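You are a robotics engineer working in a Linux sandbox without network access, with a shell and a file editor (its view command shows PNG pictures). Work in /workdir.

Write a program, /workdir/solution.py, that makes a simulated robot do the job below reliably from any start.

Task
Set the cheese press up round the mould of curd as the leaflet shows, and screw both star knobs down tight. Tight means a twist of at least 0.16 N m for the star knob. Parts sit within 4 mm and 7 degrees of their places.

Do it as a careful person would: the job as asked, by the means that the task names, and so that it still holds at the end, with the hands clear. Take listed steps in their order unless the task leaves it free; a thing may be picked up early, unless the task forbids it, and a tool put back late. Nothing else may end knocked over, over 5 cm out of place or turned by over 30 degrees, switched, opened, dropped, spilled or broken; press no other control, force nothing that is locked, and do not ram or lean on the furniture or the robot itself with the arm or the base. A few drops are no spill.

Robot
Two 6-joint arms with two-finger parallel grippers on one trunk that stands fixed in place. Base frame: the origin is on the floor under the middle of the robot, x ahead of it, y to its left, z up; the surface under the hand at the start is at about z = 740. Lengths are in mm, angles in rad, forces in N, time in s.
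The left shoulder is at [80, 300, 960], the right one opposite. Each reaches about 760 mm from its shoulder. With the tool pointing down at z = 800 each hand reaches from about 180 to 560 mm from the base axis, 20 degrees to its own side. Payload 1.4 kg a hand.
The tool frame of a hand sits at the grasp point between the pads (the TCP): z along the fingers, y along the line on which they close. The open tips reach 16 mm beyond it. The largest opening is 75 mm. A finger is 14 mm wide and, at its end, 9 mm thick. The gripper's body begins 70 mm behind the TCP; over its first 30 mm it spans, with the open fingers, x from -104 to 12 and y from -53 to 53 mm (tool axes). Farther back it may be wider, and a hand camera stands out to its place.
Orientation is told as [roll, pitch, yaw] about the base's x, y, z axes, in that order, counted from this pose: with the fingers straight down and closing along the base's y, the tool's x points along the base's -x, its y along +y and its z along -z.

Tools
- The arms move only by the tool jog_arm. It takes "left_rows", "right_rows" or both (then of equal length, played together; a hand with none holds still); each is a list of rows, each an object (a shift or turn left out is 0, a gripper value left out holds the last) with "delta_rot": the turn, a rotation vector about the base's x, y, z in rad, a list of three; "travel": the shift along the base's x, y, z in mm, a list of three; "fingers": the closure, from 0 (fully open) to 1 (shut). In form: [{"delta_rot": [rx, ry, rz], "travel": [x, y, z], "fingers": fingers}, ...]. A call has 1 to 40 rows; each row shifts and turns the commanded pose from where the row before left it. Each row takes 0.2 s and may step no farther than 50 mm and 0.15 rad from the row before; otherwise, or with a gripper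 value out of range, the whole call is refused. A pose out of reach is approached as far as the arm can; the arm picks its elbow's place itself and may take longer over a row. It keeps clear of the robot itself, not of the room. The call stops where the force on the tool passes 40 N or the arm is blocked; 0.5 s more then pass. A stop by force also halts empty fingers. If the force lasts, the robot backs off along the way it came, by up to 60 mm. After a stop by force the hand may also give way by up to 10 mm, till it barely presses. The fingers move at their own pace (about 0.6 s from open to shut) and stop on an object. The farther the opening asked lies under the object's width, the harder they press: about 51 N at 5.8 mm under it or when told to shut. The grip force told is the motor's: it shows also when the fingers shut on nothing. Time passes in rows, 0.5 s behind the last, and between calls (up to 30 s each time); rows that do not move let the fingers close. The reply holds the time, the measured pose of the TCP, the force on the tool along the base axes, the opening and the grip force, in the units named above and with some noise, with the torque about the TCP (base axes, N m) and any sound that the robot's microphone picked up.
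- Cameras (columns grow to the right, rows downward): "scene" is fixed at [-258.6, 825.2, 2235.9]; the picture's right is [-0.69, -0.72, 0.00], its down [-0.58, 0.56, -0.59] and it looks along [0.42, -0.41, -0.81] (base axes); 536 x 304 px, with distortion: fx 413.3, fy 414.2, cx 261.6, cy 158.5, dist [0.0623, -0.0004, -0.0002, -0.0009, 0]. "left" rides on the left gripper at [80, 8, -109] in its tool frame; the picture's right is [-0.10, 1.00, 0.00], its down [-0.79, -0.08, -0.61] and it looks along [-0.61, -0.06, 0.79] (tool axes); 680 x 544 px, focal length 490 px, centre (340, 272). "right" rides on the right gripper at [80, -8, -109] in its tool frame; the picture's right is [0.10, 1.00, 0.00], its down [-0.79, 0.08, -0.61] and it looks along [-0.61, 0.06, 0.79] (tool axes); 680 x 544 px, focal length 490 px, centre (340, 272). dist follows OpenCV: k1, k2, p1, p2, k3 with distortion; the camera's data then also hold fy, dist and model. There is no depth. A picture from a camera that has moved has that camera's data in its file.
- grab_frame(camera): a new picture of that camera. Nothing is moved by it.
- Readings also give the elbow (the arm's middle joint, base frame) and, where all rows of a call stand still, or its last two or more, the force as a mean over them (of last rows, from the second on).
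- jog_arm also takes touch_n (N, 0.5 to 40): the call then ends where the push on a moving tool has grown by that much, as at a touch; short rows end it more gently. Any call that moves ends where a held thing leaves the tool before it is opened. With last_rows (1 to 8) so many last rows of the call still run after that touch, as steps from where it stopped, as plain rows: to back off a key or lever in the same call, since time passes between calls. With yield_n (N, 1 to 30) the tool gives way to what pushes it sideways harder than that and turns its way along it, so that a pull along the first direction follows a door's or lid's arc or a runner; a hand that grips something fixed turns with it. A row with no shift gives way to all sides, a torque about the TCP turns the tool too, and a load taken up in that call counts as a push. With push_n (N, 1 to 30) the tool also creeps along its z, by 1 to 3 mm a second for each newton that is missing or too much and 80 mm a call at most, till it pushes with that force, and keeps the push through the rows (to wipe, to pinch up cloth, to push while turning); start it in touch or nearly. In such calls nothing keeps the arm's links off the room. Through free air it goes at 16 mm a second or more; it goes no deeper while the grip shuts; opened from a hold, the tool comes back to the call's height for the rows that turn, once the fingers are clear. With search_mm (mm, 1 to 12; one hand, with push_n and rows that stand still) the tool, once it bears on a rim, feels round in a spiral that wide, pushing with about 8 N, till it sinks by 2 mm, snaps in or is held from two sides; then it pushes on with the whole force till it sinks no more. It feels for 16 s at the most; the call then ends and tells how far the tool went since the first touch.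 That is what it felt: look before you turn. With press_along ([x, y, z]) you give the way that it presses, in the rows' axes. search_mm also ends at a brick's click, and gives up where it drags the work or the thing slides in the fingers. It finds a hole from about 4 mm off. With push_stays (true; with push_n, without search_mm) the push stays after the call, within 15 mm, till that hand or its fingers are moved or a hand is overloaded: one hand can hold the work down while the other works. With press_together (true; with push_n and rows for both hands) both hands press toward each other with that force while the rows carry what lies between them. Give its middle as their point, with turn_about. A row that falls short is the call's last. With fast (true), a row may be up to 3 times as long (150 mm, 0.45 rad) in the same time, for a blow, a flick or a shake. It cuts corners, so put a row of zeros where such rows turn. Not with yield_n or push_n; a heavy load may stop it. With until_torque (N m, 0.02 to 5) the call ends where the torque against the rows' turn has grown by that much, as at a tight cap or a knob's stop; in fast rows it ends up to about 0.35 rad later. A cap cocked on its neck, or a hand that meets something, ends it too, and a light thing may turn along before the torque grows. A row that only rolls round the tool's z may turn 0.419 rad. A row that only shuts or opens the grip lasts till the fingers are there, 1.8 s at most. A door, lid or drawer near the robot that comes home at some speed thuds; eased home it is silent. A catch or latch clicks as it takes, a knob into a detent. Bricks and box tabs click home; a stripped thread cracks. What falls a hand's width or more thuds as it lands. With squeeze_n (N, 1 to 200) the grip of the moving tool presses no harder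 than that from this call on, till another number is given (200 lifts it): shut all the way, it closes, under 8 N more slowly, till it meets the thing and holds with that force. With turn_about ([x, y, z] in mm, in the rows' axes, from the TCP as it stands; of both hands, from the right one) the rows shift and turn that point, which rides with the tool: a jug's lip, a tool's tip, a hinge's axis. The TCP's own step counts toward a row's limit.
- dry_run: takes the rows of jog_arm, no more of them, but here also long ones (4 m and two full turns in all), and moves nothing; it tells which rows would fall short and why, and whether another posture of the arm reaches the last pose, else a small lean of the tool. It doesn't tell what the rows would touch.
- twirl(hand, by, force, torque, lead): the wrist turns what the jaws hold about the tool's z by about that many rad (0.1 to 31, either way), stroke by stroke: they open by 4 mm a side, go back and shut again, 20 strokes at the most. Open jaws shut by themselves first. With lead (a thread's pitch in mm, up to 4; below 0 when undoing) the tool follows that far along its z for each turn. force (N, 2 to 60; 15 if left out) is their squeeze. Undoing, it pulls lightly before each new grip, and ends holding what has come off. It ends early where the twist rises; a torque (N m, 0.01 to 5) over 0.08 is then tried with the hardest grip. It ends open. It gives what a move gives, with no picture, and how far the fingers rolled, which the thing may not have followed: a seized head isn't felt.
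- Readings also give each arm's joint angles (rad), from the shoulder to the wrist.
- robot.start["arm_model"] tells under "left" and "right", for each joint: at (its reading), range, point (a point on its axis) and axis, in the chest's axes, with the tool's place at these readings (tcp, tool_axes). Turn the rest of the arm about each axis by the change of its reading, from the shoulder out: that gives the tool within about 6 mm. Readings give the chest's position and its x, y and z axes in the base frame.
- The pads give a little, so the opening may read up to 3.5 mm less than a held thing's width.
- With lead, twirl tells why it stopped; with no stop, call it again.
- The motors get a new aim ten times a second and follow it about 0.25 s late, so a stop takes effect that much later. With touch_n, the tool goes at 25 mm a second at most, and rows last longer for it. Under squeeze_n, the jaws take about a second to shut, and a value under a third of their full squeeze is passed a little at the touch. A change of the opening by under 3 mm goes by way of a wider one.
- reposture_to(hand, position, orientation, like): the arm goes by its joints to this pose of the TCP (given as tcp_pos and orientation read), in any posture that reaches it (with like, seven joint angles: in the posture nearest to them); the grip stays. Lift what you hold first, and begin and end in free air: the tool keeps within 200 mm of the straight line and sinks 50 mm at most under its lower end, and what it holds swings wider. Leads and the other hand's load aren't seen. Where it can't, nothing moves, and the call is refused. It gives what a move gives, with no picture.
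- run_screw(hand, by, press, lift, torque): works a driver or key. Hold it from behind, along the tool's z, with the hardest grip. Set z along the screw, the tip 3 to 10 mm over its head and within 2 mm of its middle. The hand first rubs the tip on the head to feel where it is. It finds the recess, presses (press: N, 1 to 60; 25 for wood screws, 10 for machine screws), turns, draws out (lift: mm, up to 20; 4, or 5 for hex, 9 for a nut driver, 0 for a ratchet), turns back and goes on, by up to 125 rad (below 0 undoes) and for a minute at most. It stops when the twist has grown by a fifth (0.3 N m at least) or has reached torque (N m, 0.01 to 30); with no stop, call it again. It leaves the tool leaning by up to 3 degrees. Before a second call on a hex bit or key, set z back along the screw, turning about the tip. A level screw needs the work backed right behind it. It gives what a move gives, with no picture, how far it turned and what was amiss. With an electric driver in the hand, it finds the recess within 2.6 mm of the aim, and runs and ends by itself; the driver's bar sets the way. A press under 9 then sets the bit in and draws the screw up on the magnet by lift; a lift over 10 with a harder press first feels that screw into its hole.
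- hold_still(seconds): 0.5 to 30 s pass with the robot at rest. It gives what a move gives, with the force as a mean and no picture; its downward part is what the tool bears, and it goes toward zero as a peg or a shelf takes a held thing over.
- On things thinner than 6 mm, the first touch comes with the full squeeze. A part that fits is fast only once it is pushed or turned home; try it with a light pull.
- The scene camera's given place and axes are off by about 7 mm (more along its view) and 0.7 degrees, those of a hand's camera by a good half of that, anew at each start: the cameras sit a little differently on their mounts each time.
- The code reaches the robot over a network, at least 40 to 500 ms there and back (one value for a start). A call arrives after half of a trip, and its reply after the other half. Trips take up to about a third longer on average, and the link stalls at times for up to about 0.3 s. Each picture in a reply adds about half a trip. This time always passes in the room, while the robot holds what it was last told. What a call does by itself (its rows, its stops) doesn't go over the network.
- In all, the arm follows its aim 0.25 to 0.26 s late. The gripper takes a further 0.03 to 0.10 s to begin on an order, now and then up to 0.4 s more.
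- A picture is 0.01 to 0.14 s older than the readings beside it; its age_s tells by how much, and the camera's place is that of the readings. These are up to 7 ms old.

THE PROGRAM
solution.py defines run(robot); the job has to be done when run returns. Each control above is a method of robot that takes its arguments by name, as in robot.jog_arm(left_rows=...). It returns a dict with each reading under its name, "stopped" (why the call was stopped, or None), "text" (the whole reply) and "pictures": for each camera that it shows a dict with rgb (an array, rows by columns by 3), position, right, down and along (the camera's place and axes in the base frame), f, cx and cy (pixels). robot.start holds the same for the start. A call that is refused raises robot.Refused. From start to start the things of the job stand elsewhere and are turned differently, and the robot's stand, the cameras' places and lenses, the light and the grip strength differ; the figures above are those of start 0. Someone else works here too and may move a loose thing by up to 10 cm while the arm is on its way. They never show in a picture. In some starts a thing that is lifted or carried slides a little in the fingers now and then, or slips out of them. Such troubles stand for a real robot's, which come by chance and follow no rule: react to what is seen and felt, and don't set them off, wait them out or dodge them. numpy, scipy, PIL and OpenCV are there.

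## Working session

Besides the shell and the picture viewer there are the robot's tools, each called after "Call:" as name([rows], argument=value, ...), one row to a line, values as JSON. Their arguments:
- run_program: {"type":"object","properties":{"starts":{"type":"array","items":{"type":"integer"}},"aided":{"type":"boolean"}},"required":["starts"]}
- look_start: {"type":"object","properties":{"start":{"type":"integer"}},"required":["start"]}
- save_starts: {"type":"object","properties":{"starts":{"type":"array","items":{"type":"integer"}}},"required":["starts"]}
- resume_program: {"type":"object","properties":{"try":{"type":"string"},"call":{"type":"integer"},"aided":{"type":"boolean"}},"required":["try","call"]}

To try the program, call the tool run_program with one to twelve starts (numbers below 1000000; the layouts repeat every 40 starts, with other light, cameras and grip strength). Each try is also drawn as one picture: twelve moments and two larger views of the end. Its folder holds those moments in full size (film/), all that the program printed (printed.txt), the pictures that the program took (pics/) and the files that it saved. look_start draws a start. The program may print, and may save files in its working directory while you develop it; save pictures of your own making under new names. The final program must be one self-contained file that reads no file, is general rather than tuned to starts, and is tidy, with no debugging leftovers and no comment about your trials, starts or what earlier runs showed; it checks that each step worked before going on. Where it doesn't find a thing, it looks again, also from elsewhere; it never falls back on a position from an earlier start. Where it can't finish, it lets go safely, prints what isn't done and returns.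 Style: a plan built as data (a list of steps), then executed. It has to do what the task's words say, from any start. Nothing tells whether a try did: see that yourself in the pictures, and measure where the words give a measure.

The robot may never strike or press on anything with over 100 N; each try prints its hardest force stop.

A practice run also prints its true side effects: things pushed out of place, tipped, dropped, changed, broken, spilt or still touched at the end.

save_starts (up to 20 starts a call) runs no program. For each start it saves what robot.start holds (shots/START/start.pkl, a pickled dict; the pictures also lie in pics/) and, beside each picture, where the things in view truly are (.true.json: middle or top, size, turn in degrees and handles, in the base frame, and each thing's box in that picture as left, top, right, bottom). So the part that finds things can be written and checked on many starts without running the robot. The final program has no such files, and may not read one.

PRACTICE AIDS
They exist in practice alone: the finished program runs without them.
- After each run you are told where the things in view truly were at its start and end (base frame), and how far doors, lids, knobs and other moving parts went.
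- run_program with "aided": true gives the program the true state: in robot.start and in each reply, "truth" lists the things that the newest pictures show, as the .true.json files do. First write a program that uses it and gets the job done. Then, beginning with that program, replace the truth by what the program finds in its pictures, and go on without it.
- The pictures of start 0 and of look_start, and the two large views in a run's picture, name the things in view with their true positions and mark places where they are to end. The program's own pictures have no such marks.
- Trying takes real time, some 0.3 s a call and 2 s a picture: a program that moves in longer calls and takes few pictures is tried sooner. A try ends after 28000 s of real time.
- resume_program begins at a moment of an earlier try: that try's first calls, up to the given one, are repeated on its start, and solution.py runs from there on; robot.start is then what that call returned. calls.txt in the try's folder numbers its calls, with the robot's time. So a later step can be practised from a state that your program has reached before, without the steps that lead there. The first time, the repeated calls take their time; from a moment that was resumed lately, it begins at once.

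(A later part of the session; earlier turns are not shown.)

```bash
cd /workdir && cat src/j_job.py
```

```text
# ---------------------------------------------------------------- the job

def rod_name(at):
    return {0: "", 1: " on the left rod", -1: " on the right rod"}[np.sign(at[1])]


@dataclass
class Fit:
    """A step that brings one part to its place, given in the press's frame."""
    part: Part
    seat: float  # the height of its underside when it is home
    entry: float  # the height from which on it is guided
    at: tuple = (0, 0)
    yaw: float = 0.0
    play: tuple = (3.2, 5.5, 3.5 * DEG)  # how far it may be off sideways and in height, and lean

    @property
    def rise(self):
        return self.entry - self.seat

    def __str__(self):
        return f"fit the {self.part.name}{rod_name(self.at)}"

    def attempt(self, job):
        return job.bring(self)


@dataclass
class Tighten:
    """A step that screws one knob down."""
    at: tuple
    seat: float = 199.5
    pitch: float = 2.1
    torque: float = 0.3

    def __str__(self):
        return f"tighten the knob{rod_name(self.at)}"

    def attempt(self, job):
        return job.screw_down(self)


# Until the knobs hold it, the bar can rock on the block, and with it all that is on the rods.
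ROCKING = (6, 13, 12 * DEG)
PLAN = [
    Fit(TRAY, seat=22, entry=36),
    Fit(MOULD, seat=27, entry=45),
    Fit(FOLLOWER, seat=80, entry=105),
    Fit(BLOCK, seat=91, entry=126),
    Fit(BAR, seat=BLOCK_TOP, entry=ROD_TOP, yaw=90 * DEG, play=ROCKING),
    *[Fit(SPRING, seat=151, entry=ROD_TOP, at=at, play=ROCKING) for at in RODS],
    *[Fit(COLLAR, seat=183, entry=ROD_TOP, at=at, play=ROCKING) for at in RODS],
    *[Fit(KNOB, seat=209, entry=ROD_TOP + 1, at=at, play=(6, 6, 6 * DEG)) for at in RODS],
    *[Tighten(at) for at in RODS],
]
PARTS = (MOULD, TRAY, BAR, FOLLOWER, BLOCK, KNOB, COLLAR, SPRING)
# Where the press is looked for, as long as nothing like it has been seen
PRESS_AIMS = [(450, 0), (400, 60), (520, -60), (400, -80), (520, 80)]
# Heading toward the robot's middle, tilt and roll (all in degrees), and distance
PRESS_VIEWS = [(35, 20, 0, 420), (0, 20, 0, 380), (65, 10, 0, 360), (35, 35, 20, 350), (20, 5, -25, 350),
               (70, 30, -15, 400), (50, 25, 10, 470)]
# Points of the table in the press's frame, y toward the hand's own side
SURVEY = [(-60, 200), (110, 230), (110, 360), (-70, 360), (-150, 40)]
# Where the tries at fitting a part are aimed: along and across the tool's heading
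AIMS = [(0, 0), (-2.5, 0), (3, 0), (0, 3), (0, -3)]
RELEASE = 2.0  # parts are let go this far above their seats, as a hand that bears down pushes them off centre


def tool_for(hand, near, goal):
    """The tool pose, turned about like near, that holds the load upright at goal."""
    axes = near.R @ hand.held.R
    yaw = heading(turn(np.cross(axes[:, 2], UP)) @ axes[:, 0])
    if hand.load.part is BAR:
        yaw += wrap(heading(goal.R[:, 0]) - yaw, np.pi)
    return Pose(goal.p, yawed(yaw)) @ hand.held.inverse()


class Job:
    def __init__(self, robot):
        self.robot, self.room = robot, Room()
        self.hands = {side: Hand(robot, side, self.room) for side in SIDES}
        self.models = {side: hand.model for side, hand in self.hands.items()}
        self.tried = []  # the manners in which the part of the present step was carried

    def use(self, side):
        """The hand of one side, with the other one out of its way."""
        for hand in self.hands.values():
            if hand.side != side:
                hand.park()
        return self.hands[side]

    # ---- finding things

    def calibrate_arm(self, hand, fingers, sightings):
        """Adds one camera's sightings of the press and of its fingers; returns how well all sightings agree."""
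        room, sign, count = self.room, SIDES[hand.side], 0
        aims = cycle([upright(*at) for at in PRESS_AIMS])
        aim = room.press or next(aims)
        for yaw, tilt, roll, distance in PRESS_VIEWS * 2:
            view = count < 5 and hand.look_at(aim.p + UP * 22, -sign * yaw * DEG, tilt * DEG, distance, sign * roll * DEG)
            if not view:
                continue
            if len(fingers) < 2:
                fingers = fingers + sight_fingers(view)
            rough = find_board(view) or room.press
            seen = rough and sight_press(view, rough)
            if seen:
                sightings += [seen] + [found for found in fingers if found not in sightings]
                room.press, misses = calibrate(list(self.models.values()), sightings, room.press or rough)
                aim, count = room.press, count + 1
            elif not count:
                aim = rough if rough and np.linalg.norm(rough.p - aim.p) > 25 else next(aims)
        if count < 3 or not fingers:
            raise Trouble(f"the {hand.side} camera did not find the press and its own fingers")
        return misses

    def get_bearings(self):
        """Finds the press and the leaflet, and calibrates both arms on the press."""
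        room, models, sightings = self.room, list(self.models.values()), []
        fingers = {side: sight_fingers(hand.view_of(self.robot.start["pictures"][side]))
                   for side, hand in self.hands.items()}
        for hand in self.hands.values():
            hand.move(Pose(hand.pose.p + UP * 115, tool_axes(heading(-hand.pose.R[:, 0]), 18 * DEG)))
        for side in SIDES:
            misses = self.calibrate_arm(self.use(side), fingers[side], sightings)
        room.press = calibrate(models, [seen for seen, miss in zip(sightings, misses) if miss < 3.5], room.press)[0]
        views = [seen.view for seen in sightings if seen.of_press]
        for view in views:
            view.place()
        frontal = sorted(views, key=lambda view: -view.camera.R[0, 2])[:3]
        room.fixtures = [STAND, Body(PRESS, room.press), Body(NEIGHBOURS, room.press),
                         Body(LEAFLET, find_leaflet(frontal, room.press))]
        for view in views[::2]:
            self.scan(view)

    def scan(self, view):
        for part in PARTS:
            self.room.update(view, part)

    def survey(self, done=lambda: False, swing=0.0):
        """Looks over the table on both sides of the press, from above all that may stand there."""
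        for side in sorted(SIDES, key=lambda side: -self.hands[side].off(self.hands[side].rest)):
            for x, y in SURVEY:
                if not done():
                    point = self.room.press.world([x, y * SIDES[side], 20])
                    self.room.fixtures.append(UNSEEN_PARTS)
                    try:
                        view = self.use(side).look_at(point, heading(point - arm_base(side)) + swing, 5 * DEG, 330)
                    finally:
                        self.room.fixtures.pop()
                    if view:
                        self.scan(view)

    def look_closely(self, point, distance, without=None):
        side = "left" if point[1] + 0.3 * self.room.press.p[1] > 0 else "right"
        view = self.use(side).look_at(point, heading(point - arm_base(side)), 5 * DEG, distance, without=without)
        if view:
            self.scan(view)

    def find(self, step):
        """The loose thing for a step, freshly measured from close by."""
        part, room = step.part, self.room
        if part in room.lost:
            self.look_closely(room.lost.pop(part), 320)
        for swing in (0, 40, -40, 0):
            if not room.loose(part):
                self.survey(lambda: room.loose(part), swing * DEG)
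            if room.loose(part):
                thing = min(room.loose(part), key=lambda thing: thing.doubt * 20 - np.sign(step.at[1]) * thing.pose.p[1])
                if thing.pose.p[2] < TABLE + 10:
                    self.look_closely(thing.pose.p + UP * part.height / 2, 220 + part.radius, thing)
                if thing in room.things:
                    return thing
        raise Trouble(f"no {part.name} was found")

    # ---- measuring at close range

    def sight_load(self, hand, view):
        """Measures how the load sits in the fingers, where it may have slid or swung; tells whether it was seen."""
        part, others = hand.load.part, self.room.in_sight(hand.load)
        pose, frame = view.tool @ hand.held, Pose(view.tool.world(PAD), view.tool.R)
        match = match_part(view, part, [pose], [3, 0.8, 3, 0.02, 0.05, 0.02], others, frame)
        if not match or match.score < 0.65:
            guesses = all_ways_round(part, pose.shifted(-UP * 5))
            slid = match_part(view, part, guesses, [8, 1, 8, 0.03, 0.2, 0.03], others, frame)
            match = slid if slid and (not match or slid.score > match.score + 0.06) else match
        if match:
            hand.held = view.tool.inverse() @ match.pose
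        return bool(match)

    def sight_assembly(self, view, before=()):
        """How the press appears to be moved in a view, which is how far the arm's model is off there."""
        matches = fit_widely(view, Group(self.room.assembly()), [ORIGIN], [2.5] * 3 + [0.005] * 3, before, view.camera)
        best = max(matches, key=lambda match: match.merit)
        return best.pose if best.score > 0.35 else ORIGIN

    def sight_placed(self, view, thing, guess):
        """Where a thing near a guessed pose on the press is, in the room and as the view has it; None if unseen."""
        part = thing.part
        shift = self.sight_assembly(view, [Body(part.shape, guess)])
        others = [Body(body.shape, shift @ body.pose) for body in self.room.in_sight(thing)]
        spread = [2.5, 2.5, 3, 0.03, 0.03, resting_spread(part, 2.5)[5]]
        match = match_part(view, part, all_ways_round(part, shift @ guess), spread, others)
        return match and (shift.inverse() @ match.pose, match.pose)

    # ---- handling things

    def take(self, hand, thing, option, lift):
        """Grips a thing and lifts it; tells whether it sits well in the fingers."""
        part, planned, tool = thing.part, thing.pose, option.tool
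        hand.travel(tool.shifted(option.way_out), wide_open(part))
        for reach in (7, 2.5):
            match = match_part(hand.look().between_fingers(), part, all_ways_round(part, thing.pose),
                               resting_spread(part, reach), self.room.in_sight(thing))
            if match and np.linalg.norm(match.pose.p - thing.pose.p) < 2.3 * reach:
                thing.pose, tool = match.pose, option.tool.shifted(match.pose.p - planned.p)
                if 0 < part.period <= np.pi:
                    tool = tool.swung(wrap(rotvec(match.pose.R @ planned.R.T)[2], part.period), match.pose.p)
            elif hand.off(tool) > 20:
                thing.doubt += 4
                raise Trouble(f"the {part.name} is not where it was")
            if hand.off(tool) > 20:
                hand.move(tool.shifted(0.7 * option.way_out), tool, step=10)
            else:
                hand.settle(tool, 1.6)
        hand.open_to(0, squeeze_n=200)
        if not 0.4 * part.width < hand.opening < part.width + 6:
            hand.open_to(wide_open(part))
            hand.move(option.tool.shifted(option.way_out))
            raise Trouble(f"the fingers missed the {part.name}")
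        hand.load, hand.held, hand.grip = thing, hand.pose.inverse() @ thing.pose, planned.inverse() @ option.tool
        hand.held.p[1] = tool.local(thing.pose.p)[1]
        gripped = hand.held.local(PAD)
        hand.move(hand.pose.shifted(UP * lift), step=10)
        return self.sight_load(hand, hand.look().between_fingers()) and hand.held.local(PAD)[2] - gripped[2] < 7

    def let_go(self, hand, way_out, height):
        thing, hand.load = hand.load, None
        pose = hand.pose @ hand.held
        thing.pose = upright(*pose.p[:2], height, heading(pose.R[:, 0]))
        hand.open_to(KNOB_OPEN if thing.part is KNOB else just_open(thing.part))
        hand.move(hand.pose.shifted(way_out), step=12)

    def option_for(self, hand, goal, rise):
        """The best way to leave the load at goal: as it now sits in the fingers, or else as it was to be gripped."""
        options = (best_option(hand.model, self.room, hand.load, goal, grip, rise + HOVER, False)
                   for grip in (hand.held.inverse(), hand.grip))
        return next(filter(None, options), None)

    def set_down(self, hand, spot, option):
        """Leaves the load at a spot where it stands freely."""
        hand.travel(tool_for(hand, option.tool, spot).shifted(UP * 16))
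        self.sight_load(hand, hand.look().between_fingers())
        hand.creep(tool_for(hand, option.tool, spot), step=7, patience=26)
        self.let_go(hand, option.way_out, spot.p[2])

    def line_up(self, hand, near, goal, rise, aim):
        """Brings the load by sight down to just over its way in; returns the tool's pose for the load at goal."""
        across = unit(near.R[:, 1] * LEVEL)
        goal = goal.shifted(aim[0] * np.cross(across, UP) + aim[1] * across)
        hand.travel(tool_for(hand, near, goal).shifted(UP * (rise + HOVER)))
        for look in range(4):
            view = hand.look().between_fingers()
            self.sight_load(hand, view)
            load = Body(hand.load.part.shape, view.tool @ hand.held)
            tool = tool_for(hand, near, self.sight_assembly(view, [load]) @ goal)
            entry = tool.shifted(UP * rise)
            off = hand.pose.p - entry.p
            if look and np.hypot(*off[:2]) < min(0.8 + off[2] / 4, 2.5) and lean(load.pose.R) < 1.5 * DEG:
                break
            if off[2] < 5 or np.hypot(*off[:2]) > 6:
                hand.move(hand.pose.shifted(UP * max(HOVER - off[2], 0)), entry.shifted(UP * HOVER))
            hand.creep(entry.shifted(UP * min(hand.pose.p[2] - entry.p[2] - 2, 6)), patience=30)
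        return tool

    def lower(self, hand, tool, step):
        """Lowers a load that is lined up, a long way in two stages; tells whether it goes in."""
        if step.rise > 20:
            miss = hand.creep(tool.shifted(UP * (step.rise - 14)))
            self.sight_load(hand, hand.look().between_fingers())
            if miss[2] > 6 or np.hypot(*miss[:2]) > 6 or lean((hand.pose @ hand.held).R) > 8 * DEG:
                return False
        home = tool.shifted(UP * RELEASE)
        miss = hand.creep(home) if step.entry < ROD_TOP else hand.creep(hand.at_height(home.p[2]), step=70)
        return RELEASE + miss[2] < step.play[1]

    def insert(self, hand, step, goal, option):
        """Lowers the load into its place and lets go of it."""
        for aim in AIMS:
            tool = self.line_up(hand, option.tool, goal, step.rise, aim)
            if self.lower(hand, tool, step):
                return self.let_go(hand, option.way_out, goal.p[2])
            hand.move(hand.at_height(tool.p[2] + step.rise + HOVER), step=10)
        raise Trouble(f"the {step.part.name} does not go in")

    def start_thread(self, hand, step, goal, option):
        """Sets a knob on its rod, gives it a first turn and lets go once a light pull shows that it has caught."""
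        near = tool_for(hand, option.tool, goal)
        grip = upright(*goal.p, heading(near.R[:, 1]) - np.pi / 2).inverse() @ near
        yaws = turning_room(hand.model, self.room.obstacles(hand.load), goal.p, grip)
        if len(yaws) < 5:
            raise Trouble(f"the {hand.side} hand has no room to turn the knob")
        yaws = yaws[max(len(yaws) // 2 - 5, 0):][:11]
        for aim in AIMS:
            tool = self.line_up(hand, upright(*goal.p, yaws[0]) @ grip, goal, step.rise, aim)
            if np.hypot(*hand.creep(tool.shifted(-UP * 7), patience=9)[:2]) < 5:
                start, axis = hand.pose, (hand.pose @ hand.held).p
                hand.sweep([start] + [start.swung(yaw - yaws[0], axis).shifted(-UP * 4) for yaw in yaws], 0)
                if hand.creep(hand.pose.shifted(UP * 20), step=20, patience=12)[2] < -15:
                    return self.let_go(hand, -hand.pose.R[:, 2] * 40, goal.p[2])
            hand.move(hand.at_height(tool.p[2] + step.rise + HOVER), step=10)
        raise Trouble("the knob does not catch the thread")

    def confirm(self, hand, thing, step, goal):
        """Looks whether a thing that was let go sits at goal, from other sides too if it does not seem to."""
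        part, seen = thing.part, None
        guess = upright(*(goal.p + thing.pose.p) / 2, heading(thing.pose.R[:, 0]))
        facing = heading(goal.p - arm_base(hand.side))
        for swing, tilt in ((0, None), (0, 25), (30, 45), (-30, 10)):
            view = (hand.look_at(goal.p + UP * part.height, facing + swing * DEG, tilt * DEG, 230, without=thing)
                    if tilt else hand.look().between_fingers())
            seen = (view and self.sight_placed(view, thing, guess)) or seen
            if seen:
                thing.pose, thing.doubt, off = seen[0], 1, seen[0].p - goal.p
                thing.fitted = all(np.less([np.hypot(*off[:2]), abs(off[2]), lean(thing.pose.R)], step.play))
                if thing.fitted:
                    return
        if seen:
            raise Trouble(f"the {part.name} does not sit right")
        self.room.things.remove(thing)
        self.room.lost[part] = goal.p * LEVEL + UP * TABLE
        raise Trouble(f"the {part.name} is not seen in its place")

    def bring(self, step):
        """Carries a part one stage on its way; tells whether it is in its place now."""
        goal, thing = self.room.press @ upright(*step.at, step.seat, step.yaw), self.find(step)
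        in_press, rise = np.linalg.norm((thing.pose.p - goal.p)[:2]) < 20, step.rise + HOVER
        lift = max(goal.p[2] + rise - thing.pose.p[2], 10) if in_press else 27
        carry, end = plan_carry(self.models, self.room, thing, goal, lift, rise, self.tried)
        if not carry:
            thing.doubt += 3
            raise Trouble(f"no hand can bring the {step.part.name} to its place")
        hand = self.use(carry.side)
        if not self.take(hand, thing, carry.take, lift):
            raise Trouble(f"the {step.part.name} has slid in the fingers")
        self.tried.append(carry.manner)
        if end is not goal:
            self.set_down(hand, end, self.option_for(hand, end, 8) or carry.leave)
            return False
        option = self.option_for(hand, goal, step.rise) or carry.leave
        (self.start_thread if step.part is KNOB else self.insert)(hand, step, goal, option)
        self.confirm(hand, thing, step, goal)
        return True

    # ---- screwing

    def sight_knob(self, hand, knob):
        """Measures a knob's height on its rod; returns its place as this hand sees it, or None."""
        knob.fitted = False
        seen = self.sight_placed(hand.look().between_fingers(), knob, knob.pose)
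        knob.fitted = True
        if seen:
            knob.pose = upright(*seen[0].p, heading(seen[0].R[:, 0]))
        return seen and seen[1].p

    def screw_down(self, step):
        """Turns a knob stroke by stroke till it is down on its collar and twice withstands the full torque."""
        seat = self.room.press.world([*step.at, step.seat])
        knob = min((thing for thing in self.room.things if thing.part is KNOB and thing.fitted),
                   key=lambda thing: np.linalg.norm(thing.pose.p - seat))
        side, grip, yaws = plan_strokes(self.models, self.room, knob)
        if not yaws:
            raise Trouble("no hand has room to turn the knob")
        hand, stalls, advance = self.use(side), 0, step.pitch * (yaws[0] - yaws[-1]) / (2 * np.pi)
        hand.travel(upright(*knob.pose.p + UP * 20, yaws[0]) @ grip, KNOB_OPEN)
        place, stopped = knob.pose.p, None
        for stroke in range(int(24 / advance)):
            if stroke % 3 == 0 or stopped:
                seen = self.sight_knob(hand, knob)
                place = place if seen is None else seen
            left = knob.pose.p[2] - seat[2]
            if stalls >= 2 and left < 5:
                hand.move(hand.pose.shifted(UP * 22))
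                return True
            arc = [upright(*place, yaw) @ grip for yaw in yaws]
            hand.settle(arc[0], 2.2)
            stopped = hand.sweep(arc, 0, 0.07 if left < 4.5 else 0.14, until_torque=step.torque, squeeze_n=30)
            if stopped:
                turned_to = np.argmin([np.linalg.norm(pose.R - hand.pose.R) for pose in arc])
                arc = [*arc[:max(turned_to, 1)], hand.pose]
            else:
                place, knob.pose = place - UP * advance, knob.pose.shifted(-UP * min(advance, max(left, 0)))
            stalls = stalls + 1 if stopped and "torque" in stopped and len(arc) < 5 else 0
            hand.sweep(arc[::-1], KNOB_OPEN)
        raise Trouble("the knob does not come tight")

    # ---- the steps

    def put_back(self):
        """Sets whatever a hand still holds down where it lay, or on a free spot; tells whether both are empty."""
        for hand in self.hands.values():
            if hand.load:
                home = upright(*hand.load.pose.p[:2], yaw=heading(hand.load.pose.R[:, 0]))
                for spot in [home] * int(hand.load.pose.p[2] < TABLE + 10) + free_spots(self.room, hand.load):
                    option = hand.load and self.option_for(hand, spot, 4)
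                    if option:
                        with suppress(Trouble):
                            self.set_down(hand, spot, option)
        return not any(hand.load for hand in self.hands.values())

    def do(self, step):
        self.tried = []
        for _ in range(8):
            try:
                if self.put_back() and step.attempt(self):
                    return
            except Trouble as trouble:
                print(f"While trying to {step}: {trouble}.")
        raise Trouble(f"it was not possible to {step}")

    def stand_back(self):
        self.put_back()
        for hand in self.hands.values():
            with suppress(Trouble):
                if hand.load:
                    hand.creep(hand.at_height(TABLE), step=20, patience=26)
                    self.let_go(hand, UP * BACK_OFF, (hand.pose @ hand.held).p[2])
                hand.park()


def run(robot):
    job, done = Job(robot), 0
    try:
        job.get_bearings()
        job.survey()
        for step in PLAN:
            job.do(step)
            done += 1
    except Trouble as trouble:
        print(f"Giving up: {trouble}. Not done: {'; '.join(map(str, PLAN[done:]))}.")
    job.stand_back()
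```

```bash
cd /workdir && cat dev/f5.py dev/mk.py dev/suffix.py dev/rp.py dev/ed.py; cat dev/c2.py
```

```text
from rp import *
for d,at in (('026_start160',(788,258)),('023_start101',(788,60))):
    R=Run(d);room=R.room(R.S[-1]['n']);th=room.loose(MOULD)[0];th.pose=upright(*at);M=R.M['left'];print(d,room.press.p,room.fixtures[3].pose.p)
    obs=room.obstacles(th);balls=hand_balls('left',wide_open(MOULD));own=[TABLE_TOP,Body(MOULD.shape,th.pose)]
    rows=[]
    for spot in MOULD.grips+((-12,40,72),(-12,-40,72),(4,41,76),(4,-41,76)):
        for tilt in np.arange(15,91,5):
            g=grip_pose(spot,tilt*DEG);yaws=np.arange(-90,91,5);T=[spun(th.pose,y*DEG)@g for y in yaws]
            q=M.joints(stacked(T));kn=np.array([np.linalg.norm(forward('left',qq)[0].p-forward('left',qq)[0].p) for qq in q])
            miss=np.array([np.linalg.norm(M.true_tool(qq).p-t.p) for qq,t in zip(q,T)])
            sl=slack(M,T);c=clearance(M,T,balls,obs);o=clearance(M,T,balls,own)
            rows+=[(spot,tilt,y,round(s,2),round(m,1),round(a,1),round(b,1)) for y,s,m,a,b in zip(yaws,sl,miss,c,o)]
    ok=[r for r in rows if r[5]>0 and r[6]>0];ok.sort(key=lambda r:(r[4]>3)*r[4]-r[3])
    for r in ok[:14]: print('  ',[np.array(x).tolist() for x in r])
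"""mk.py [stop=N] [resume=runs/xxx/stateK.pkl] [exp=file] [final]"""
import sys,glob,pickle
a=dict(x.split('=') if '=' in x else (x,1) for x in sys.argv[1:])
s=''.join(open(f).read() for f in sorted(glob.glob('/workdir/src/*.py')))
if 'final' not in a:
    r=open(a['resume'],'rb').read() if 'resume' in a else None
    s+=f"\nSTOP={a.get('stop',99)}\nRESUME={r!r}\n"+open('/workdir/dev/suffix.py').read()+(open(a['exp']).read() if 'exp' in a else '')
    if r: print('resume at call',pickle.loads(r)['n'])
compile(s,'solution.py','exec');open(a.get('out','/workdir/solution.py'),'w').write(s)


# ================= development only
import sys, pickle, time, traceback, os
np.set_printoptions(linewidth=200, suppress=True, precision=1)
TAP = None
class Tap:
    def __init__(s, robot, n=0):
        s.r, s.start, s.Refused, s.n, s.log = robot, robot.start, robot.Refused, n, [('start', {}, robot.start)]
    def __getattr__(s, name):
        def call(**kw):
            r = getattr(s.r, name)(**kw); s.n += 1; s.log.append((name, kw, r)); s.last = r
            return r
        return call
LINES = []
def say(*a):
    LINES.append(f'[{TAP.n}] ' + ' '.join(str(x) for x in a)); open('lines.txt', 'a').write(LINES[-1]+'\n')
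def ps(p): return f"{p.p.round(1)} y{heading(p.R[:,0])/DEG:.1f} l{lean(p.R)/DEG:.1f}"
def draw(v, bodies, crop=340, pad=30, gamma=.7):
    img = (255*(v.rgb[:, :, ::-1]/255.)**gamma).astype(np.uint8)
    U = [v.outline(b, o)[1] for b, o in bodies]; o = np.zeros(2); z = 0.5
    if crop and U and len(U[0]):
        lo, hi = U[0].min(0), U[0].max(0); r = int((hi-lo).max()/2+pad); o = ((lo+hi)/2-r).round(); z = crop/(2*r)
        img = cv2.warpAffine(img, np.array([[1, 0, -o[0]], [0, 1, -o[1]]]), (2*r, 2*r))
    img = cv2.resize(img, None, fx=z, fy=z, interpolation=cv2.INTER_CUBIC if z > 1 else cv2.INTER_AREA)
    for k, uu in enumerate(U):
        for u in uu: cv2.circle(img, tuple((((u-o+.5)*z-.5)*16).round().astype(int).tolist()), 12, [(0, 0, 255), (0, 200, 0), (255, 0, 255)][min(k, 2)], -1, cv2.LINE_AA, 4)
    return img[::-1, ::-1].copy()
def shot(v, tag, bodies, **kw):
    os.makedirs('ov', exist_ok=True); cv2.imwrite(f'ov/{TAP.n:03d}_{tag}.png', draw(v, bodies, **kw))
def patch(owner, name):
    def deco(f):
        old = owner[name] if isinstance(owner, dict) else getattr(owner, name)
        new = lambda *a, **k: f(old, *a, **k)
        if isinstance(owner, dict): owner[name] = new
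        else: setattr(owner, name, new)
    return deco
@patch(View, '__init__')
def _(old, s, pic, *a): old(s, pic, *a); s.rgb = pic['rgb']
@patch(Hand, 'push')
def _(old, s, *c, **k):
    r = old(s, *c, **k); d = TAP.last
    say('  mv', s.side[0], len(c), c[-1].p.round(0), 'err', s.pose.p-c[-1].p, rotvec(s.pose.R@c[-1].R.T)/DEG, 'F', d[s.side+'_wrist_force'], 'w', s.opening, (r or '')[:75], 'OUT' if 'out of reach' in d['text'] else '')
    return r
@patch(Hand, 'open_to')
def _(old, s, o, **k):
    r = old(s, o, **k); say('  open', s.side[0], o, '->', s.opening, TAP.last[s.side+'_finger_force'], r or ''); return r
LASTFIT = []
@patch(globals(), 'fit')
def _(old, *a, **k):
    m = old(*a, **k); LASTFIT.append(m); del LASTFIT[:-30]; return m
LASTM = [None]
@patch(globals(), 'match_part')
def _(old, v, part, g, spread, others, frame=None):
    LASTFIT.clear(); m = old(v, part, g, spread, others, frame); b = m or max(LASTFIT, key=lambda m: m.merit)
    b.fill = colour_fill(in_colour(v.hsv, part.colour), v, Body(part.shape, b.pose), others); b.txt = f'sc {b.score:.2f} fill {b.fill:.2f} n{b.samples}' + ('' if m else ' REJECTED'); LASTM[0] = b
    if sys._getframe(2).f_code.co_name == 'take':
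        say(' match', part.name, ps(b.pose), 'shift', b.pose.p-g[0].p, b.txt); shot(v, 'match', [(Body(part.shape, b.pose), others)])
    return m
@patch(globals(), 'plan_carry')
def _(old, m, room, th, goal, *a):
    t0 = time.time(); c, e = old(m, room, th, goal, *a)
    say('plan', th.part.name, ps(th.pose), c and f"{c.side} tilt {c.manner[2]/DEG:.0f} at {c.manner[1]} cost {c.cost:.1f} yaw {heading(c.take.tool.R[:,1])/DEG-90:.0f}>{heading(c.leave.tool.R[:,1])/DEG-90:.0f}", 'direct' if e is goal else e and ps(e), f'{time.time()-t0:.0f}s')
    return c, e
@patch(Hand, 'sweep')
def _(old, s, arc, o, *a, **k):
    r = old(s, arc, o, *a, **k); d = TAP.last
    say('  sweep', s.side[0], 'turn' if o == 0 else 'back', len(arc), 'err', s.pose.p-arc[-1].p, 'yaw %.0f/%.0f' % tuple(wrap(heading(p.R[:,1])-np.pi/2)/DEG for p in (s.pose, arc[-1])), 'F', d[s.side+'_wrist_force'], 'T', d[s.side+'_torque'], 'w', s.opening, (r or '')[:70])
    return r
@patch(Hand, 'note')
def _(old, s, r):
    old(s, r)
    if TAP and 'text' in r:
        for l in r['text'].split('\n'):
            if l and 'joints allow' not in l and not l.startswith(('t:', 'left_', 'right_', 'chest', 'stopped')): say('   TEXT', l[:200])
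@patch(Job, 'lower')
def _(old, s, hand, tool, step):
    r = old(s, hand, tool, step); say('lower', hand.load.part.name, 'OK' if r else 'FAILED', hand.pose.p-tool.p); return r
@patch(Job, 'line_up')
def _(old, s, hand, near, goal, rise, aim):
    r = old(s, hand, near, goal, rise, aim); say('lined', hand.load.part.name, aim, hand.pose.p-r.p-UP*rise, 'tilt %.0f head %.0f' % (lean(-near.R)/DEG, wrap(heading(near.R[:,1])-np.pi/2)/DEG)); return r
@patch(Hand, 'creep')
def _(old, s, goal, **k):
    n = TAP.n; r = old(s, goal, **k); say(' creep', TAP.n-n, 'steps', r, 'then', s.pose.p-goal.p); return r
@patch(Job, 'sight_load')
def _(old, s, hand, v, *a):
    h = hand.held; r = old(s, hand, v, *a)
    say(' load', 'shift', hand.held.p-h.p, 'turn', rotvec(hand.held.R@h.R.T)/DEG, LASTM[0].txt, truth_of(hand.load.part, (v.tool@hand.held).p))
    shot(v, 'load', [(Body(hand.load.part.shape, v.tool@hand.held), s.room.in_sight(hand.load))]); return r
@patch(Job, 'sight_assembly')
def _(old, s, v, load=()):
    LASTFIT.clear(); r = old(s, v, load); m = max(LASTFIT, key=lambda m: m.merit)
    say(' assembly', r.world(v.tool.p)-v.tool.p, f'{m.score:.2f} n{m.samples}')
    shot(v, 'assembly', [(Body(Group(s.room.assembly()), r), load)]+[(b, []) for b in load], crop=560, pad=60); return r
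@patch(Job, 'sight_placed')
def _(old, s, v, th, g):
    r = old(s, v, th, g); m = LASTM[0]
    say('placed', th.part.name, 'was', ps(s.room.press.inverse()@th.pose), 'seen', r and ps(s.room.press.inverse()@r[0]), m.txt)
    shot(v, 'placed', [(Body(th.part.shape, m.pose), s.room.in_sight(th))], pad=60); return r
def truth_of(part, p):
    T = [t for t in TAP.last.get('truth') or [] if t['name'].split()[-1] == part.name.split()[-1]]
    if not T: return ''
    c = min((np.array(t['centre'])-UP*part.height/2 for t in T), key=lambda c: np.linalg.norm(c-p))
    return f'est-true {p-c}'
@patch(Job, 'scan')
def _(old, s, v):
    t0 = time.time(); was = {t: t.pose for t in s.room.things}; old(s, v)
    say(' scan', f'{time.time()-t0:.0f}s', ' '.join(f"{'' if t in was else '+'}{t.part.name.split()[-1][:4]}({t.pose.p[0]:.0f},{t.pose.p[1]:.0f})~{t.doubt:.0f}" for t in s.room.things if was.get(t) is not t.pose), *[f'-{t.part.name}' for t in was if t not in s.room.things])
    shot(v, 'scan', [(t.body, s.room.in_sight(t)) for t in s.room.things], crop=0)
@patch(Trouble, '__init__')
def _(old, s, *a): old(s, *a); say('TROUBLE', *a)
def pk(p): return p and (p.p, p.R)
def unpk(t): return t and Pose(*t)
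def keep(job, k):
    r = job.room
    pickle.dump(dict(n=TAP.n, k=k, press=pk(r.press), leaf=pk(r.fixtures[3].pose), things=[(t.part.name, pk(t.pose), t.doubt, t.fitted) for t in r.things],
        hands={sd: (0, h.model.errors, h.grey) for sd, h in job.hands.items()}, reply={a: b for a, b in next((e[2] for e in TAP.log[::-1] if 'left_tcp_pos' in e[2])).items() if a != 'pictures'}), open(f'state{k}.pkl', 'wb'))
    say('STATE', k)
def restore(robot, st):
    class R: start = dict(st['reply'], pictures={sd: dict(rgb=np.full((8, 8, 3), 150)) for sd in SIDES})
    job = Job(R); job.robot = robot; r = job.room; r.press = unpk(st['press'])
    r.fixtures = [STAND, Body(PRESS, r.press), Body(NEIGHBOURS, r.press), Body(LEAFLET, unpk(st['leaf']))]
    r.things = [Thing([p for p in PARTS if p.name == n][0], unpk(p), d, f) for n, p, d, f in st['things']]
    for sd, h in job.hands.items():
        h.robot = robot; _, e, h.grey = st['hands'][sd]; h.model.set_errors(e)
    robot.log[0] = ('start', {}, st['reply'])
    return job
@patch(Job, 'do')
def _(old, s, step):
    k = [i for i, x in enumerate(PLAN) if x is step][0]
    keep(s, k)
    if k >= STOP: raise KeyboardInterrupt
    return old(s, step)
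real_run = run
def run(robot):
    global TAP
    st = RESUME and pickle.loads(RESUME)
    TAP = Tap(robot, st['n'] if st else 0); t0 = time.process_time()
    try:
        if st:
            job = restore(TAP, st)
            if 'experiment' in globals(): experiment(job)
            else:
                for step in PLAN[st['k']:]: job.do(step)
                job.stand_back()
        else: real_run(TAP)
    except KeyboardInterrupt: pass
    except BaseException: say(traceback.format_exc()); print(traceback.format_exc()[-300:])
    pickle.dump([(a, b, dict(c, pictures={k: {x: y for x, y in p.items() if x != 'rgb'} for k, p in (c.get('pictures') or {}).items()})) for a, b, c in TAP.log], open('log.pkl', 'wb'))
    print('calls', TAP.n, 'cpu', round(time.process_time()-t0), 'troubles', len([l for l in LINES if 'TROUBLE' in l]))
"""offline access to a run: from rp import *; R=Run('008'); R.view(53)"""
from fin import *
from PIL import Image
import os
class Run:
    def __init__(s,d):
        s.d=d if '/' in d else sorted(glob.glob(f'/workdir/runs/{d}*'))[-1];s.L=pickle.load(open(s.d+'/log.pkl','rb'))
        S=[pickle.load(open(f,'rb')) for f in glob.glob(s.d+'/state*.pkl')];g={}
        exec([l for l in open(s.d+'/solution.py') if l.startswith('RESUME=')][0],g);s.n0=0
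        if g['RESUME']: S.append(pickle.loads(g['RESUME']));s.n0=S[-1]['n']
        s.S=S=sorted(S,key=lambda x:x['n'])
        own=[i+s.n0 for i,e in enumerate(s.L) if e[0]=='grab_frame'];F=sorted(glob.glob(s.d+'/pics/*.png'),key=lambda f:int(f.split('/')[-1].split('_')[0]))
        s.files=dict(zip(own[::-1],F[::-1]));s.M={};s.grey={}
        if S:
            st=S[0]
            s.press=s.press0=Pose(*st['press'])
            for sd,(q,e,g) in st['hands'].items(): s.M[sd]=ArmModel(sd);s.M[sd].set_errors(np.r_[e,np.zeros(20-len(e))]);s.grey[sd]=g
            if len(e)<20: s.recal()
    def recal(s):
        f=s.d+'/recal.pkl'
        if not os.path.exists(f):
            S=[]
            for sd in SIDES:
                ns=[n for n in sorted(s.files) if s.L[n][1]['camera']==sd and n<24];k=0
                for n in ns:
                    v=s.view(n);x=sight_press(v,s.press)
                    if x and k<5: S.append(x);k+=1
                S+=[x for x in (sight_fingers(s.view(n)) for n in ns[:3]) if x][:2]
            p,ms=calibrate(list(s.M.values()),S,s.press);pickle.dump((p.p,p.R,{sd:m.errors for sd,m in s.M.items()}),open(f,'wb'))
        p,R,E=pickle.load(open(f,'rb'));s.press=Pose(p,R)
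        for sd in SIDES: s.M[sd].set_errors(E[sd])
    def room(s,n):
        st=[x for x in s.S if x['n']<=n][-1];r=Room();r.press=s.press
        r.fixtures=[STAND,Body(PRESS,r.press),Body(NEIGHBOURS,r.press),Body(LEAFLET,Pose(*st['leaf']))]
        r.things=[Thing([p for p in PARTS if p.name==nm][0],s.press@s.press0.inverse()@Pose(*p),d,f) for nm,p,d,f in st['things']];return r
    def reply(s,n): return next(e[2] for e in s.L[n-s.n0::-1] if 'left_tcp_pos' in e[2])
    def joints(s,n,sd): return joints_for(sd,reading(s.reply(n),sd))
    def view(s,n):
        e=s.L[n-s.n0];sd=e[1]['camera'];r=s.reply(n);pic=dict(e[2]['pictures'][sd],rgb=np.array(Image.open(s.files[n]).convert('RGB')))
        v=View(pic,s.M[sd],s.joints(n,sd),r[sd+'_gripper_width'],s.grey[sd]);v.rgb=pic['rgb'];return v
def ps(p): return f"{p.p.round(1)} y{heading(p.R[:,0])/DEG:.1f} l{lean(p.R)/DEG:.1f}"
def sub(path, *pairs):
    s=open(path).read()
    for a,b in pairs:
        assert s.count(a)==1,(path,s.count(a),a)
        s=s.replace(a,b)
    open(path,'w').write(s)
def between(path,a,b,new):
    s=open(path).read();i=s.index(a);j=s.index(b,i) if b else len(s)
    open(path,'w').write(s[:i]+new+s[j:])
from fin import *
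exec(open('dev/lays.py').read())
M={s:ArmModel(s) for s in SIDES}
rng=np.random.default_rng(int(sys.argv[1]))
def case(k,i,rng):
    room=layout(k)
    for j,step in enumerate(PLAN[:i+1]):
        part=step.part;goal=room.press@upright(*step.at,step.seat,step.yaw);c=room.loose(part)
        if not c: return None
        th=max(c,key=lambda t:t.pose.p[1])
        if j<i: th.pose=goal;th.fitted=True
    for _ in range(50):
        a=rng.uniform(0,6.28);d=rng.uniform(60,100);p=th.pose.shifted(d*np.array([np.cos(a),np.sin(a),0]))
        b=part_balls(part)
        if p.p[0]>180+part.radius*(part is not BAR) and gaps(room.obstacles(th),p.world(b[:,:3])[None],b[:,3])[0]>1: break
    else: return None
    th.pose=p
    return room,th,goal,step
if __name__=='__main__':
  for n in range(int(sys.argv[2])):
    k=rng.integers(40);i=rng.choice([0,1,1,2,3,4,5,7,9]);c=case(k,i,rng)
    if not c: continue
    room,th,goal,step=c;t0=time.time()
    ca,end=plan_carry(M,room,th,goal,27,step.rise+HOVER,[])
    print(k,i,th.part.name,th.pose.p[:2].round(),(th.pose.p-room.press.p)[:2].round(),'FAIL' if not ca else f"{ca.side[0]}{ca.manner[2]/DEG:.0f}/{ca.cost:.1f} {'' if end is goal else 'via'}",round(time.time()-t0),flush=True)
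```

```bash
cd /workdir && grep -n "TROUBLE\|While\|Giving" runs/026_*/lines.txt | cut -c1-220; ls runs/026_start160 runs/026_start160/film
```

```text
runs/026_start160/lines.txt:90:[81] TROUBLE the mould is not where it was
runs/026_start160/lines.txt:101:[90] TROUBLE no hand can bring the mould to its place
runs/026_start160/lines.txt:105:[92] TROUBLE no hand can bring the mould to its place
runs/026_start160/lines.txt:109:[94] TROUBLE no hand can bring the mould to its place
runs/026_start160/lines.txt:113:[96] TROUBLE no hand can bring the mould to its place
runs/026_start160/lines.txt:117:[98] TROUBLE no hand can bring the mould to its place
runs/026_start160/lines.txt:121:[100] TROUBLE no hand can bring the mould to its place
runs/026_start160/lines.txt:125:[102] TROUBLE no hand can bring the mould to its place
runs/026_start160/lines.txt:126:[102] TROUBLE it was not possible to fit the mould
runs/026_start163/lines.txt:80:[73] TROUBLE the mould is not where it was
runs/026_start166/lines.txt:200:[162] TROUBLE the bar is not where it was
runs/026_start181/lines.txt:497:[387] TROUBLE the spring does not go in
runs/026_start189/lines.txt:399:[311] TROUBLE the star knob is not where it was
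runs/026_start192/lines.txt:86:[84] TROUBLE the mould is not where it was
runs/026_start192/lines.txt:460:[361] TROUBLE the collar does not go in
runs/026_start198/lines.txt:18:[31] TROUBLE the left camera did not find the press and its own fingers
runs/026_start160:
calls.txt
film
film.png
lines.txt
log.pkl
ov
pics
printed.txt
solution.py
state0.pkl
state1.pkl

runs/026_start160/film:
00_0s.png
01_13s.png
02_36s.png
03_77s.png
04_91s.png
05_112s.png
06_127s.png
07_153s.png
08_173s.png
09_193s.png
10_230s.png
11_245s.png
```

View /workdir/runs/026_start160/film.png

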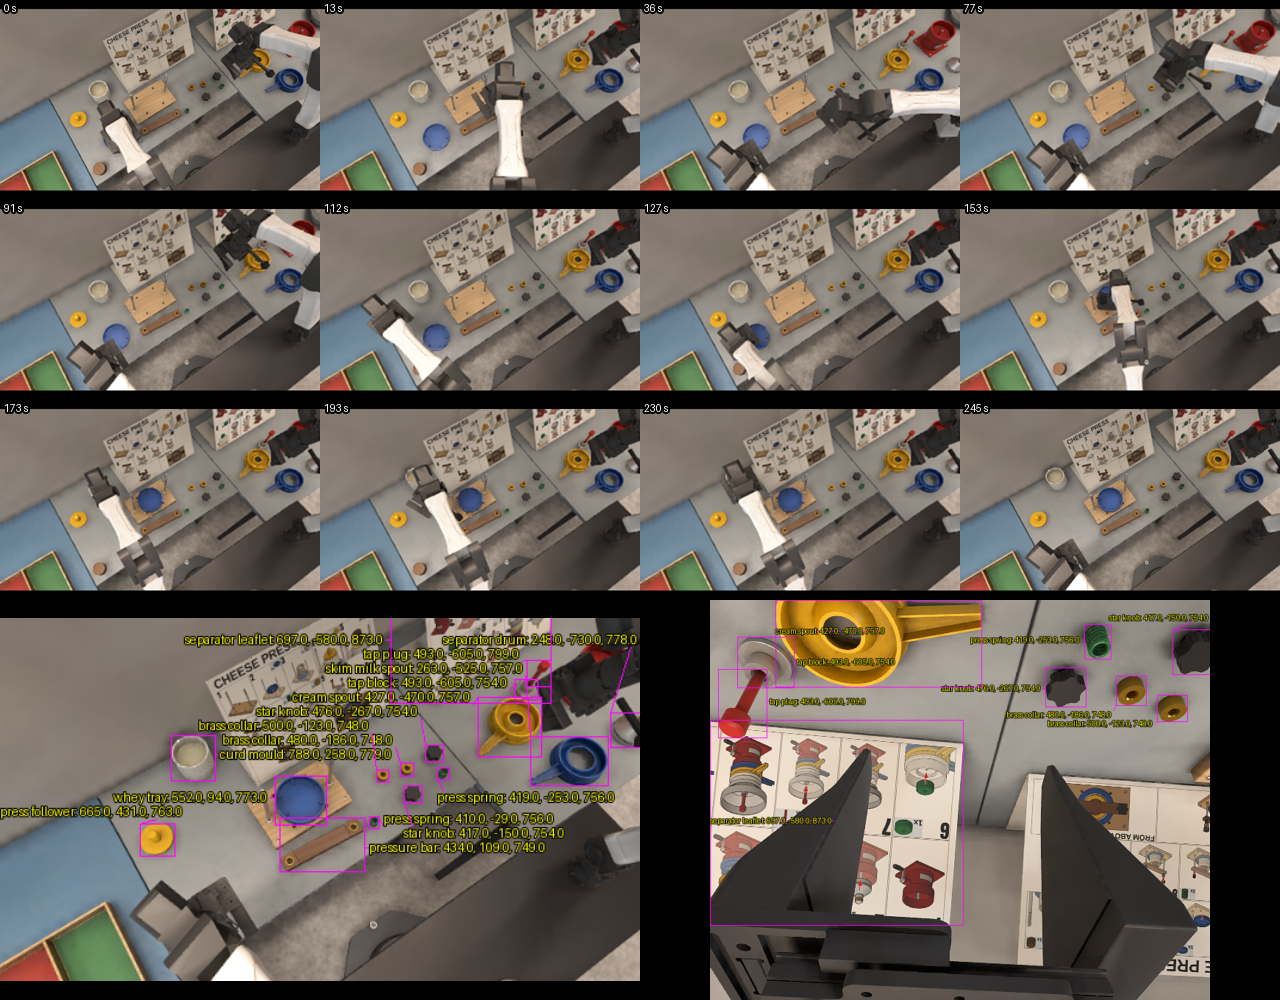

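```bash
cd /workdir && sed -n 60,130p runs/026_start160/lines.txt | cut -c1-220; cd dev; export OMP_NUM_THREADS=1; python f5.py
```

```text
[61]  creep 2 steps [-1.6  0.7 -2.3] then [-1.6  0.7 -2.3]
[62]  load shift [ 0.   0.1 -0.1] turn [0. 0. 0.] sc 0.69 fill 0.95 n180 
[62]  assembly [0.2 0.9 0.4] 0.66 n74
[63]   mv l 2 [499. 120. 813.] err [-0.8 -0.8 -1.7] [-0.3  0.3 -0. ] F [-4.1, 1.8, 0.0] w 3.6  
[64]   mv l 1 [499. 120. 807.] err [1.5 0.3 2.2] [-0.2 -0.4  0. ] F [2.6, -0.7, -1.3] w 3.6  
[65]   mv l 1 [499. 120. 806.] err [0.6 0.2 2.9] [-0.2 -0.3 -0.1] F [0.4, 0.3, -1.5] w 3.6  
[66]   mv l 1 [499. 120. 806.] err [ 0.3 -0.1  0.7] [ 0.2  0.  -0.1] F [-2.3, 0.2, -1.4] w 3.6  
[66]  creep 3 steps [ 0.3 -0.1 -0.3] then [ 0.3 -0.1 -0.3]
[67]  load shift [-0. -0. -0.] turn [ 0. -0.  0.] sc 0.70 fill 0.95 n180 
[67]  assembly [-0.8  0.1 -0.1] 0.64 n73
[67] lined whey tray (0, 0) [1.3 0.6 6.1] tilt 25 head 62
[68]   mv l 1 [498. 119. 802.] err [1.1 0.3 1.5] [ 0.1 -0.1 -0.1] F [0.1, 1.1, -0.5] w 3.6  
[69]   mv l 1 [498. 119. 800.] err [-0.   0.4  0.1] [-0.  -0.   0.2] F [-0.7, -0.1, -0.6] w 3.6  
[70]   mv l 1 [498. 119. 796.] err [-0.3  0.5 -0.4] [0.  0.2 0.1] F [0.1, 0.2, -1.5] w 3.6  
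[71]   mv l 1 [498. 119. 792.] err [-0.4  0.  -2.7] [ 0.  -0.2  0. ] F [0.3, 0.4, -1.4] w 3.6  
[71]  creep 4 steps [-0.4  0.   0.5] then [-0.4  0.   0.5]
[71] lower whey tray OK [-0.4  0.   2.5]
[72]   open l 14 -> 13.6 0.0 
[73]   mv l 1 [490. 100. 836.] err [ 0.3  1.3 -3.9] [ 0.1  0.1 -0. ] F [0.1, 0.2, -1.2] w 13.6  
[74]  assembly [ 0.1  1.1 -0.6] 0.72 n142
[74] placed whey tray was [-1.1  0.2 22. ] y110.0 l0.0 seen [-1.1 -0.9 23.3] y108.1 l0.2 sc 0.81 fill 0.95 n277
[74] STATE 1
[75]   mv l 3 [623. 277. 892.] err [ 0.  -3.3  6.5] [-0.7 -0.6  0.1] F [-4.0, 0.5, -1.4] w 13.6  
[76]   mv l 1 [623. 277. 892.] err [ 0.4 -2.8  0.2] [-0.   0.1 -0.5] F [-11.3, 1.1, -1.7] w 13.6  
[77]   open l 75 -> 74.8 0.1 
[78]  scan 1s moul(718,281)~2
[78] plan mould [718.2 281.1 742.1] y-0.0 l0.1 left tilt 47 at (-2, 42, 70) cost 1.2 yaw 10>30 direct 3s
[79]   mv l 1 [667. 315. 850.] err [0.2 0.6 1.9] [ 0.2  0.1 -0.2] F [-4.0, 0.5, 0.1] w 74.8  
[80]   open l 28 -> 28.3 0.1 
[81]  match mould [716.9 284.9 740.6] y-0.0 l0.1 shift [-1.3  3.8 -1.5] sc 0.19 fill -0.13 n202 REJECTED
[81] TROUBLE the mould is not where it was
[82]   mv l 1 [623. 279. 891.] err [-0.8  2.3 -5.5] [0.1 0.4 0.6] F [2.0, 0.2, -0.3] w 28.3  
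[83]   open l 75 -> 74.8 0.1 
[84]  scan 3s  -mould
[85]   mv l 1 [445. 268. 962.] err [ 0.6 -1.4  0.4] [ 0.4 -0.1 -0.3] F [7.1, 0.2, 1.9] w 74.8  
[86]  scan 0s 
[87]   mv l 1 [558. 265. 931.] err [-0.8  0.5  2.8] [-0.3 -0.1  0.1] F [-2.8, 1.6, -1.6] w 74.8  
[88]  scan 2s foll(666,431)~3 +moul(789,257)~6
[89]   mv l 1 [619. 263. 941.] err [ 0.9 -0.7 -1.4] [ 0.  -0.1  0.1] F [-4.6, -0.8, -2.8] w 74.8  
[90]  scan 1s moul(789,261)~3
[90] plan mould [788.5 261.2 742.4] y-0.0 l0.1 None None 5s
[90] TROUBLE no hand can bring the mould to its place
[91]   mv l 1 [619. 266. 942.] err [ 1.2 -0.9 -2. ] [ 0.  -0.1 -0.1] F [1.8, -0.8, -0.2] w 74.8  
[92]  scan 0s moul(788,261)~3
[92] plan mould [788.1 260.9 742.9] y-0.0 l0.1 None None 5s
[92] TROUBLE no hand can bring the mould to its place
[93]   mv l 1 [618. 265. 942.] err [-1.4 -1.  -2.4] [ 0.1  0.4 -0.1] F [-10.0, 1.8, -3.9] w 74.8  
[94]  scan 1s moul(788,260)~3
[94] plan mould [787.9 259.8 741.4] y-0.0 l0.1 None None 7s
[94] TROUBLE no hand can bring the mould to its place
[95]   mv l 1 [618. 265. 941.] err [1.  1.5 4.7] [-0.2 -0.2 -0. ] F [-2.1, 0.1, 0.3] w 74.8  
[96]  scan 0s moul(789,261)~3
[96] plan mould [788.6 260.8 742.6] y-0.0 l0.1 None None 5s
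[96] TROUBLE no hand can bring the mould to its place
[97]   mv l 1 [619. 265. 942.] err [-0.9 -0.6 -1.6] [0.3 0.1 0.3] F [11.9, 0.2, 2.7] w 74.8  
[98]  scan 1s moul(789,258)~3
[98] plan mould [788.8 257.6 744.2] y-0.0 l0.2 None None 6s
[98] TROUBLE no hand can bring the mould to its place
[99]   mv l 1 [619. 263. 943.] err [-0.   1.8 -0.1] [ 0.  -0.2  0.1] F [-1.1, 0.5, -0.1] w 74.8  
[100]  scan 0s moul(788,259)~3
[100] plan mould [788.2 259.  742.7] y-0.0 l0.2 None None 6s
[100] TROUBLE no hand can bring the mould to its place
[101]   mv l 1 [618. 264. 942.] err [ 0.1  0.6 -0.1] [ 0.  -0.1  0. ] F [1.6, 0.0, 1.1] w 74.8  
[102]  scan 0s moul(788,259)~3
[102] plan mould [788.4 258.9 742.8] y-0.0 l0.2 None None 6s
[102] TROUBLE no hand can bring the mould to its place
[102] TROUBLE it was not possible to fit the mould
[103]   mv l 1 [ 330.  390. 1010.] err [ 0.8 -0.8  2.2] [-0.1  0.1 -0.1] F [-0.3, -0.1, -0.3] w 74.8  
026_start160 [554.02  94.75 740.  ] [658.76 -52.93 740.  ]
   [[4, 41, 76], 75, 10, 0.21, 0.0, 30.0, 0.8]
   [[4, 41, 76], 75, 15, 0.21, 0.0, 30.0, 0.8]
   [[4, -41, 76], 75, -20, 0.21, 0.0, 30.0, 0.8]
   [[4, -41, 76], 75, -15, 0.21, 0.0, 28.9, 0.8]
   [[4, 41, 76], 75, 5, 0.2, 0.0, 30.0, 0.8]
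   [[4, 41, 76], 75, 20, 0.19, 0.0, 22.6, 0.8]
   [[4, -41, 76], 75, -25, 0.19, 0.0, 30.0, 0.8]
   [[4, -41, 76], 75, -10, 0.19, 0.0, 20.7, 0.8]
   [[4, 41, 76], 75, 0, 0.16, 0.0, 30.0, 0.8]
   [[4, 41, 76], 75, 25, 0.15, 0.0, 11.1, 0.8]
   [[4, -41, 76], 75, -30, 0.15, 0.0, 30.0, 0.8]
   [[4, -41, 76], 75, -5, 0.15, 0.0, 10.0, 0.8]
   [[4, 41, 76], 70, 10, 0.1, 0.0, 30.0, 4.2]
   [[4, 41, 76], 70, 15, 0.1, 0.0, 30.0, 4.2]
023_start101 [ 553.56 -105.5   740.  ] [ 650.08 -241.2   740.  ]
   [[4, 41, 76], 75, -10, -0.45, 1.7, 22.1, 0.8]
   [[4, 41, 76], 75, -5, -0.45, 0.4, 18.4, 0.8]
   [[4, 41, 76], 75, 0, -0.45, 0.6, 13.6, 0.8]
   [[4, 41, 76], 75, 5, -0.45, 2.4, 9.1, 0.8]
   [[4, -41, 76], 75, -40, -0.45, 1.8, 20.7, 0.8]
   [[4, -41, 76], 75, -35, -0.45, 0.4, 14.9, 0.8]
   [[4, -41, 76], 75, -30, -0.45, 0.5, 12.3, 0.8]
   [[4, -41, 76], 75, -25, -0.45, 2.1, 13.3, 0.8]
   [[4, 41, 76], 75, -15, -0.45, 4.5, 16.9, 0.8]
   [[4, -41, 76], 75, -45, -0.45, 4.8, 29.1, 0.8]
   [[4, -41, 76], 75, -20, -0.45, 5.3, 16.4, 0.8]
   [[4, 41, 76], 75, 10, -0.45, 5.7, 6.8, 0.8]
   [[4, 41, 76], 75, -20, -0.45, 8.9, 11.9, 0.8]
   [[4, -41, 76], 70, -35, -0.45, 9.3, 11.8, 4.2]
```

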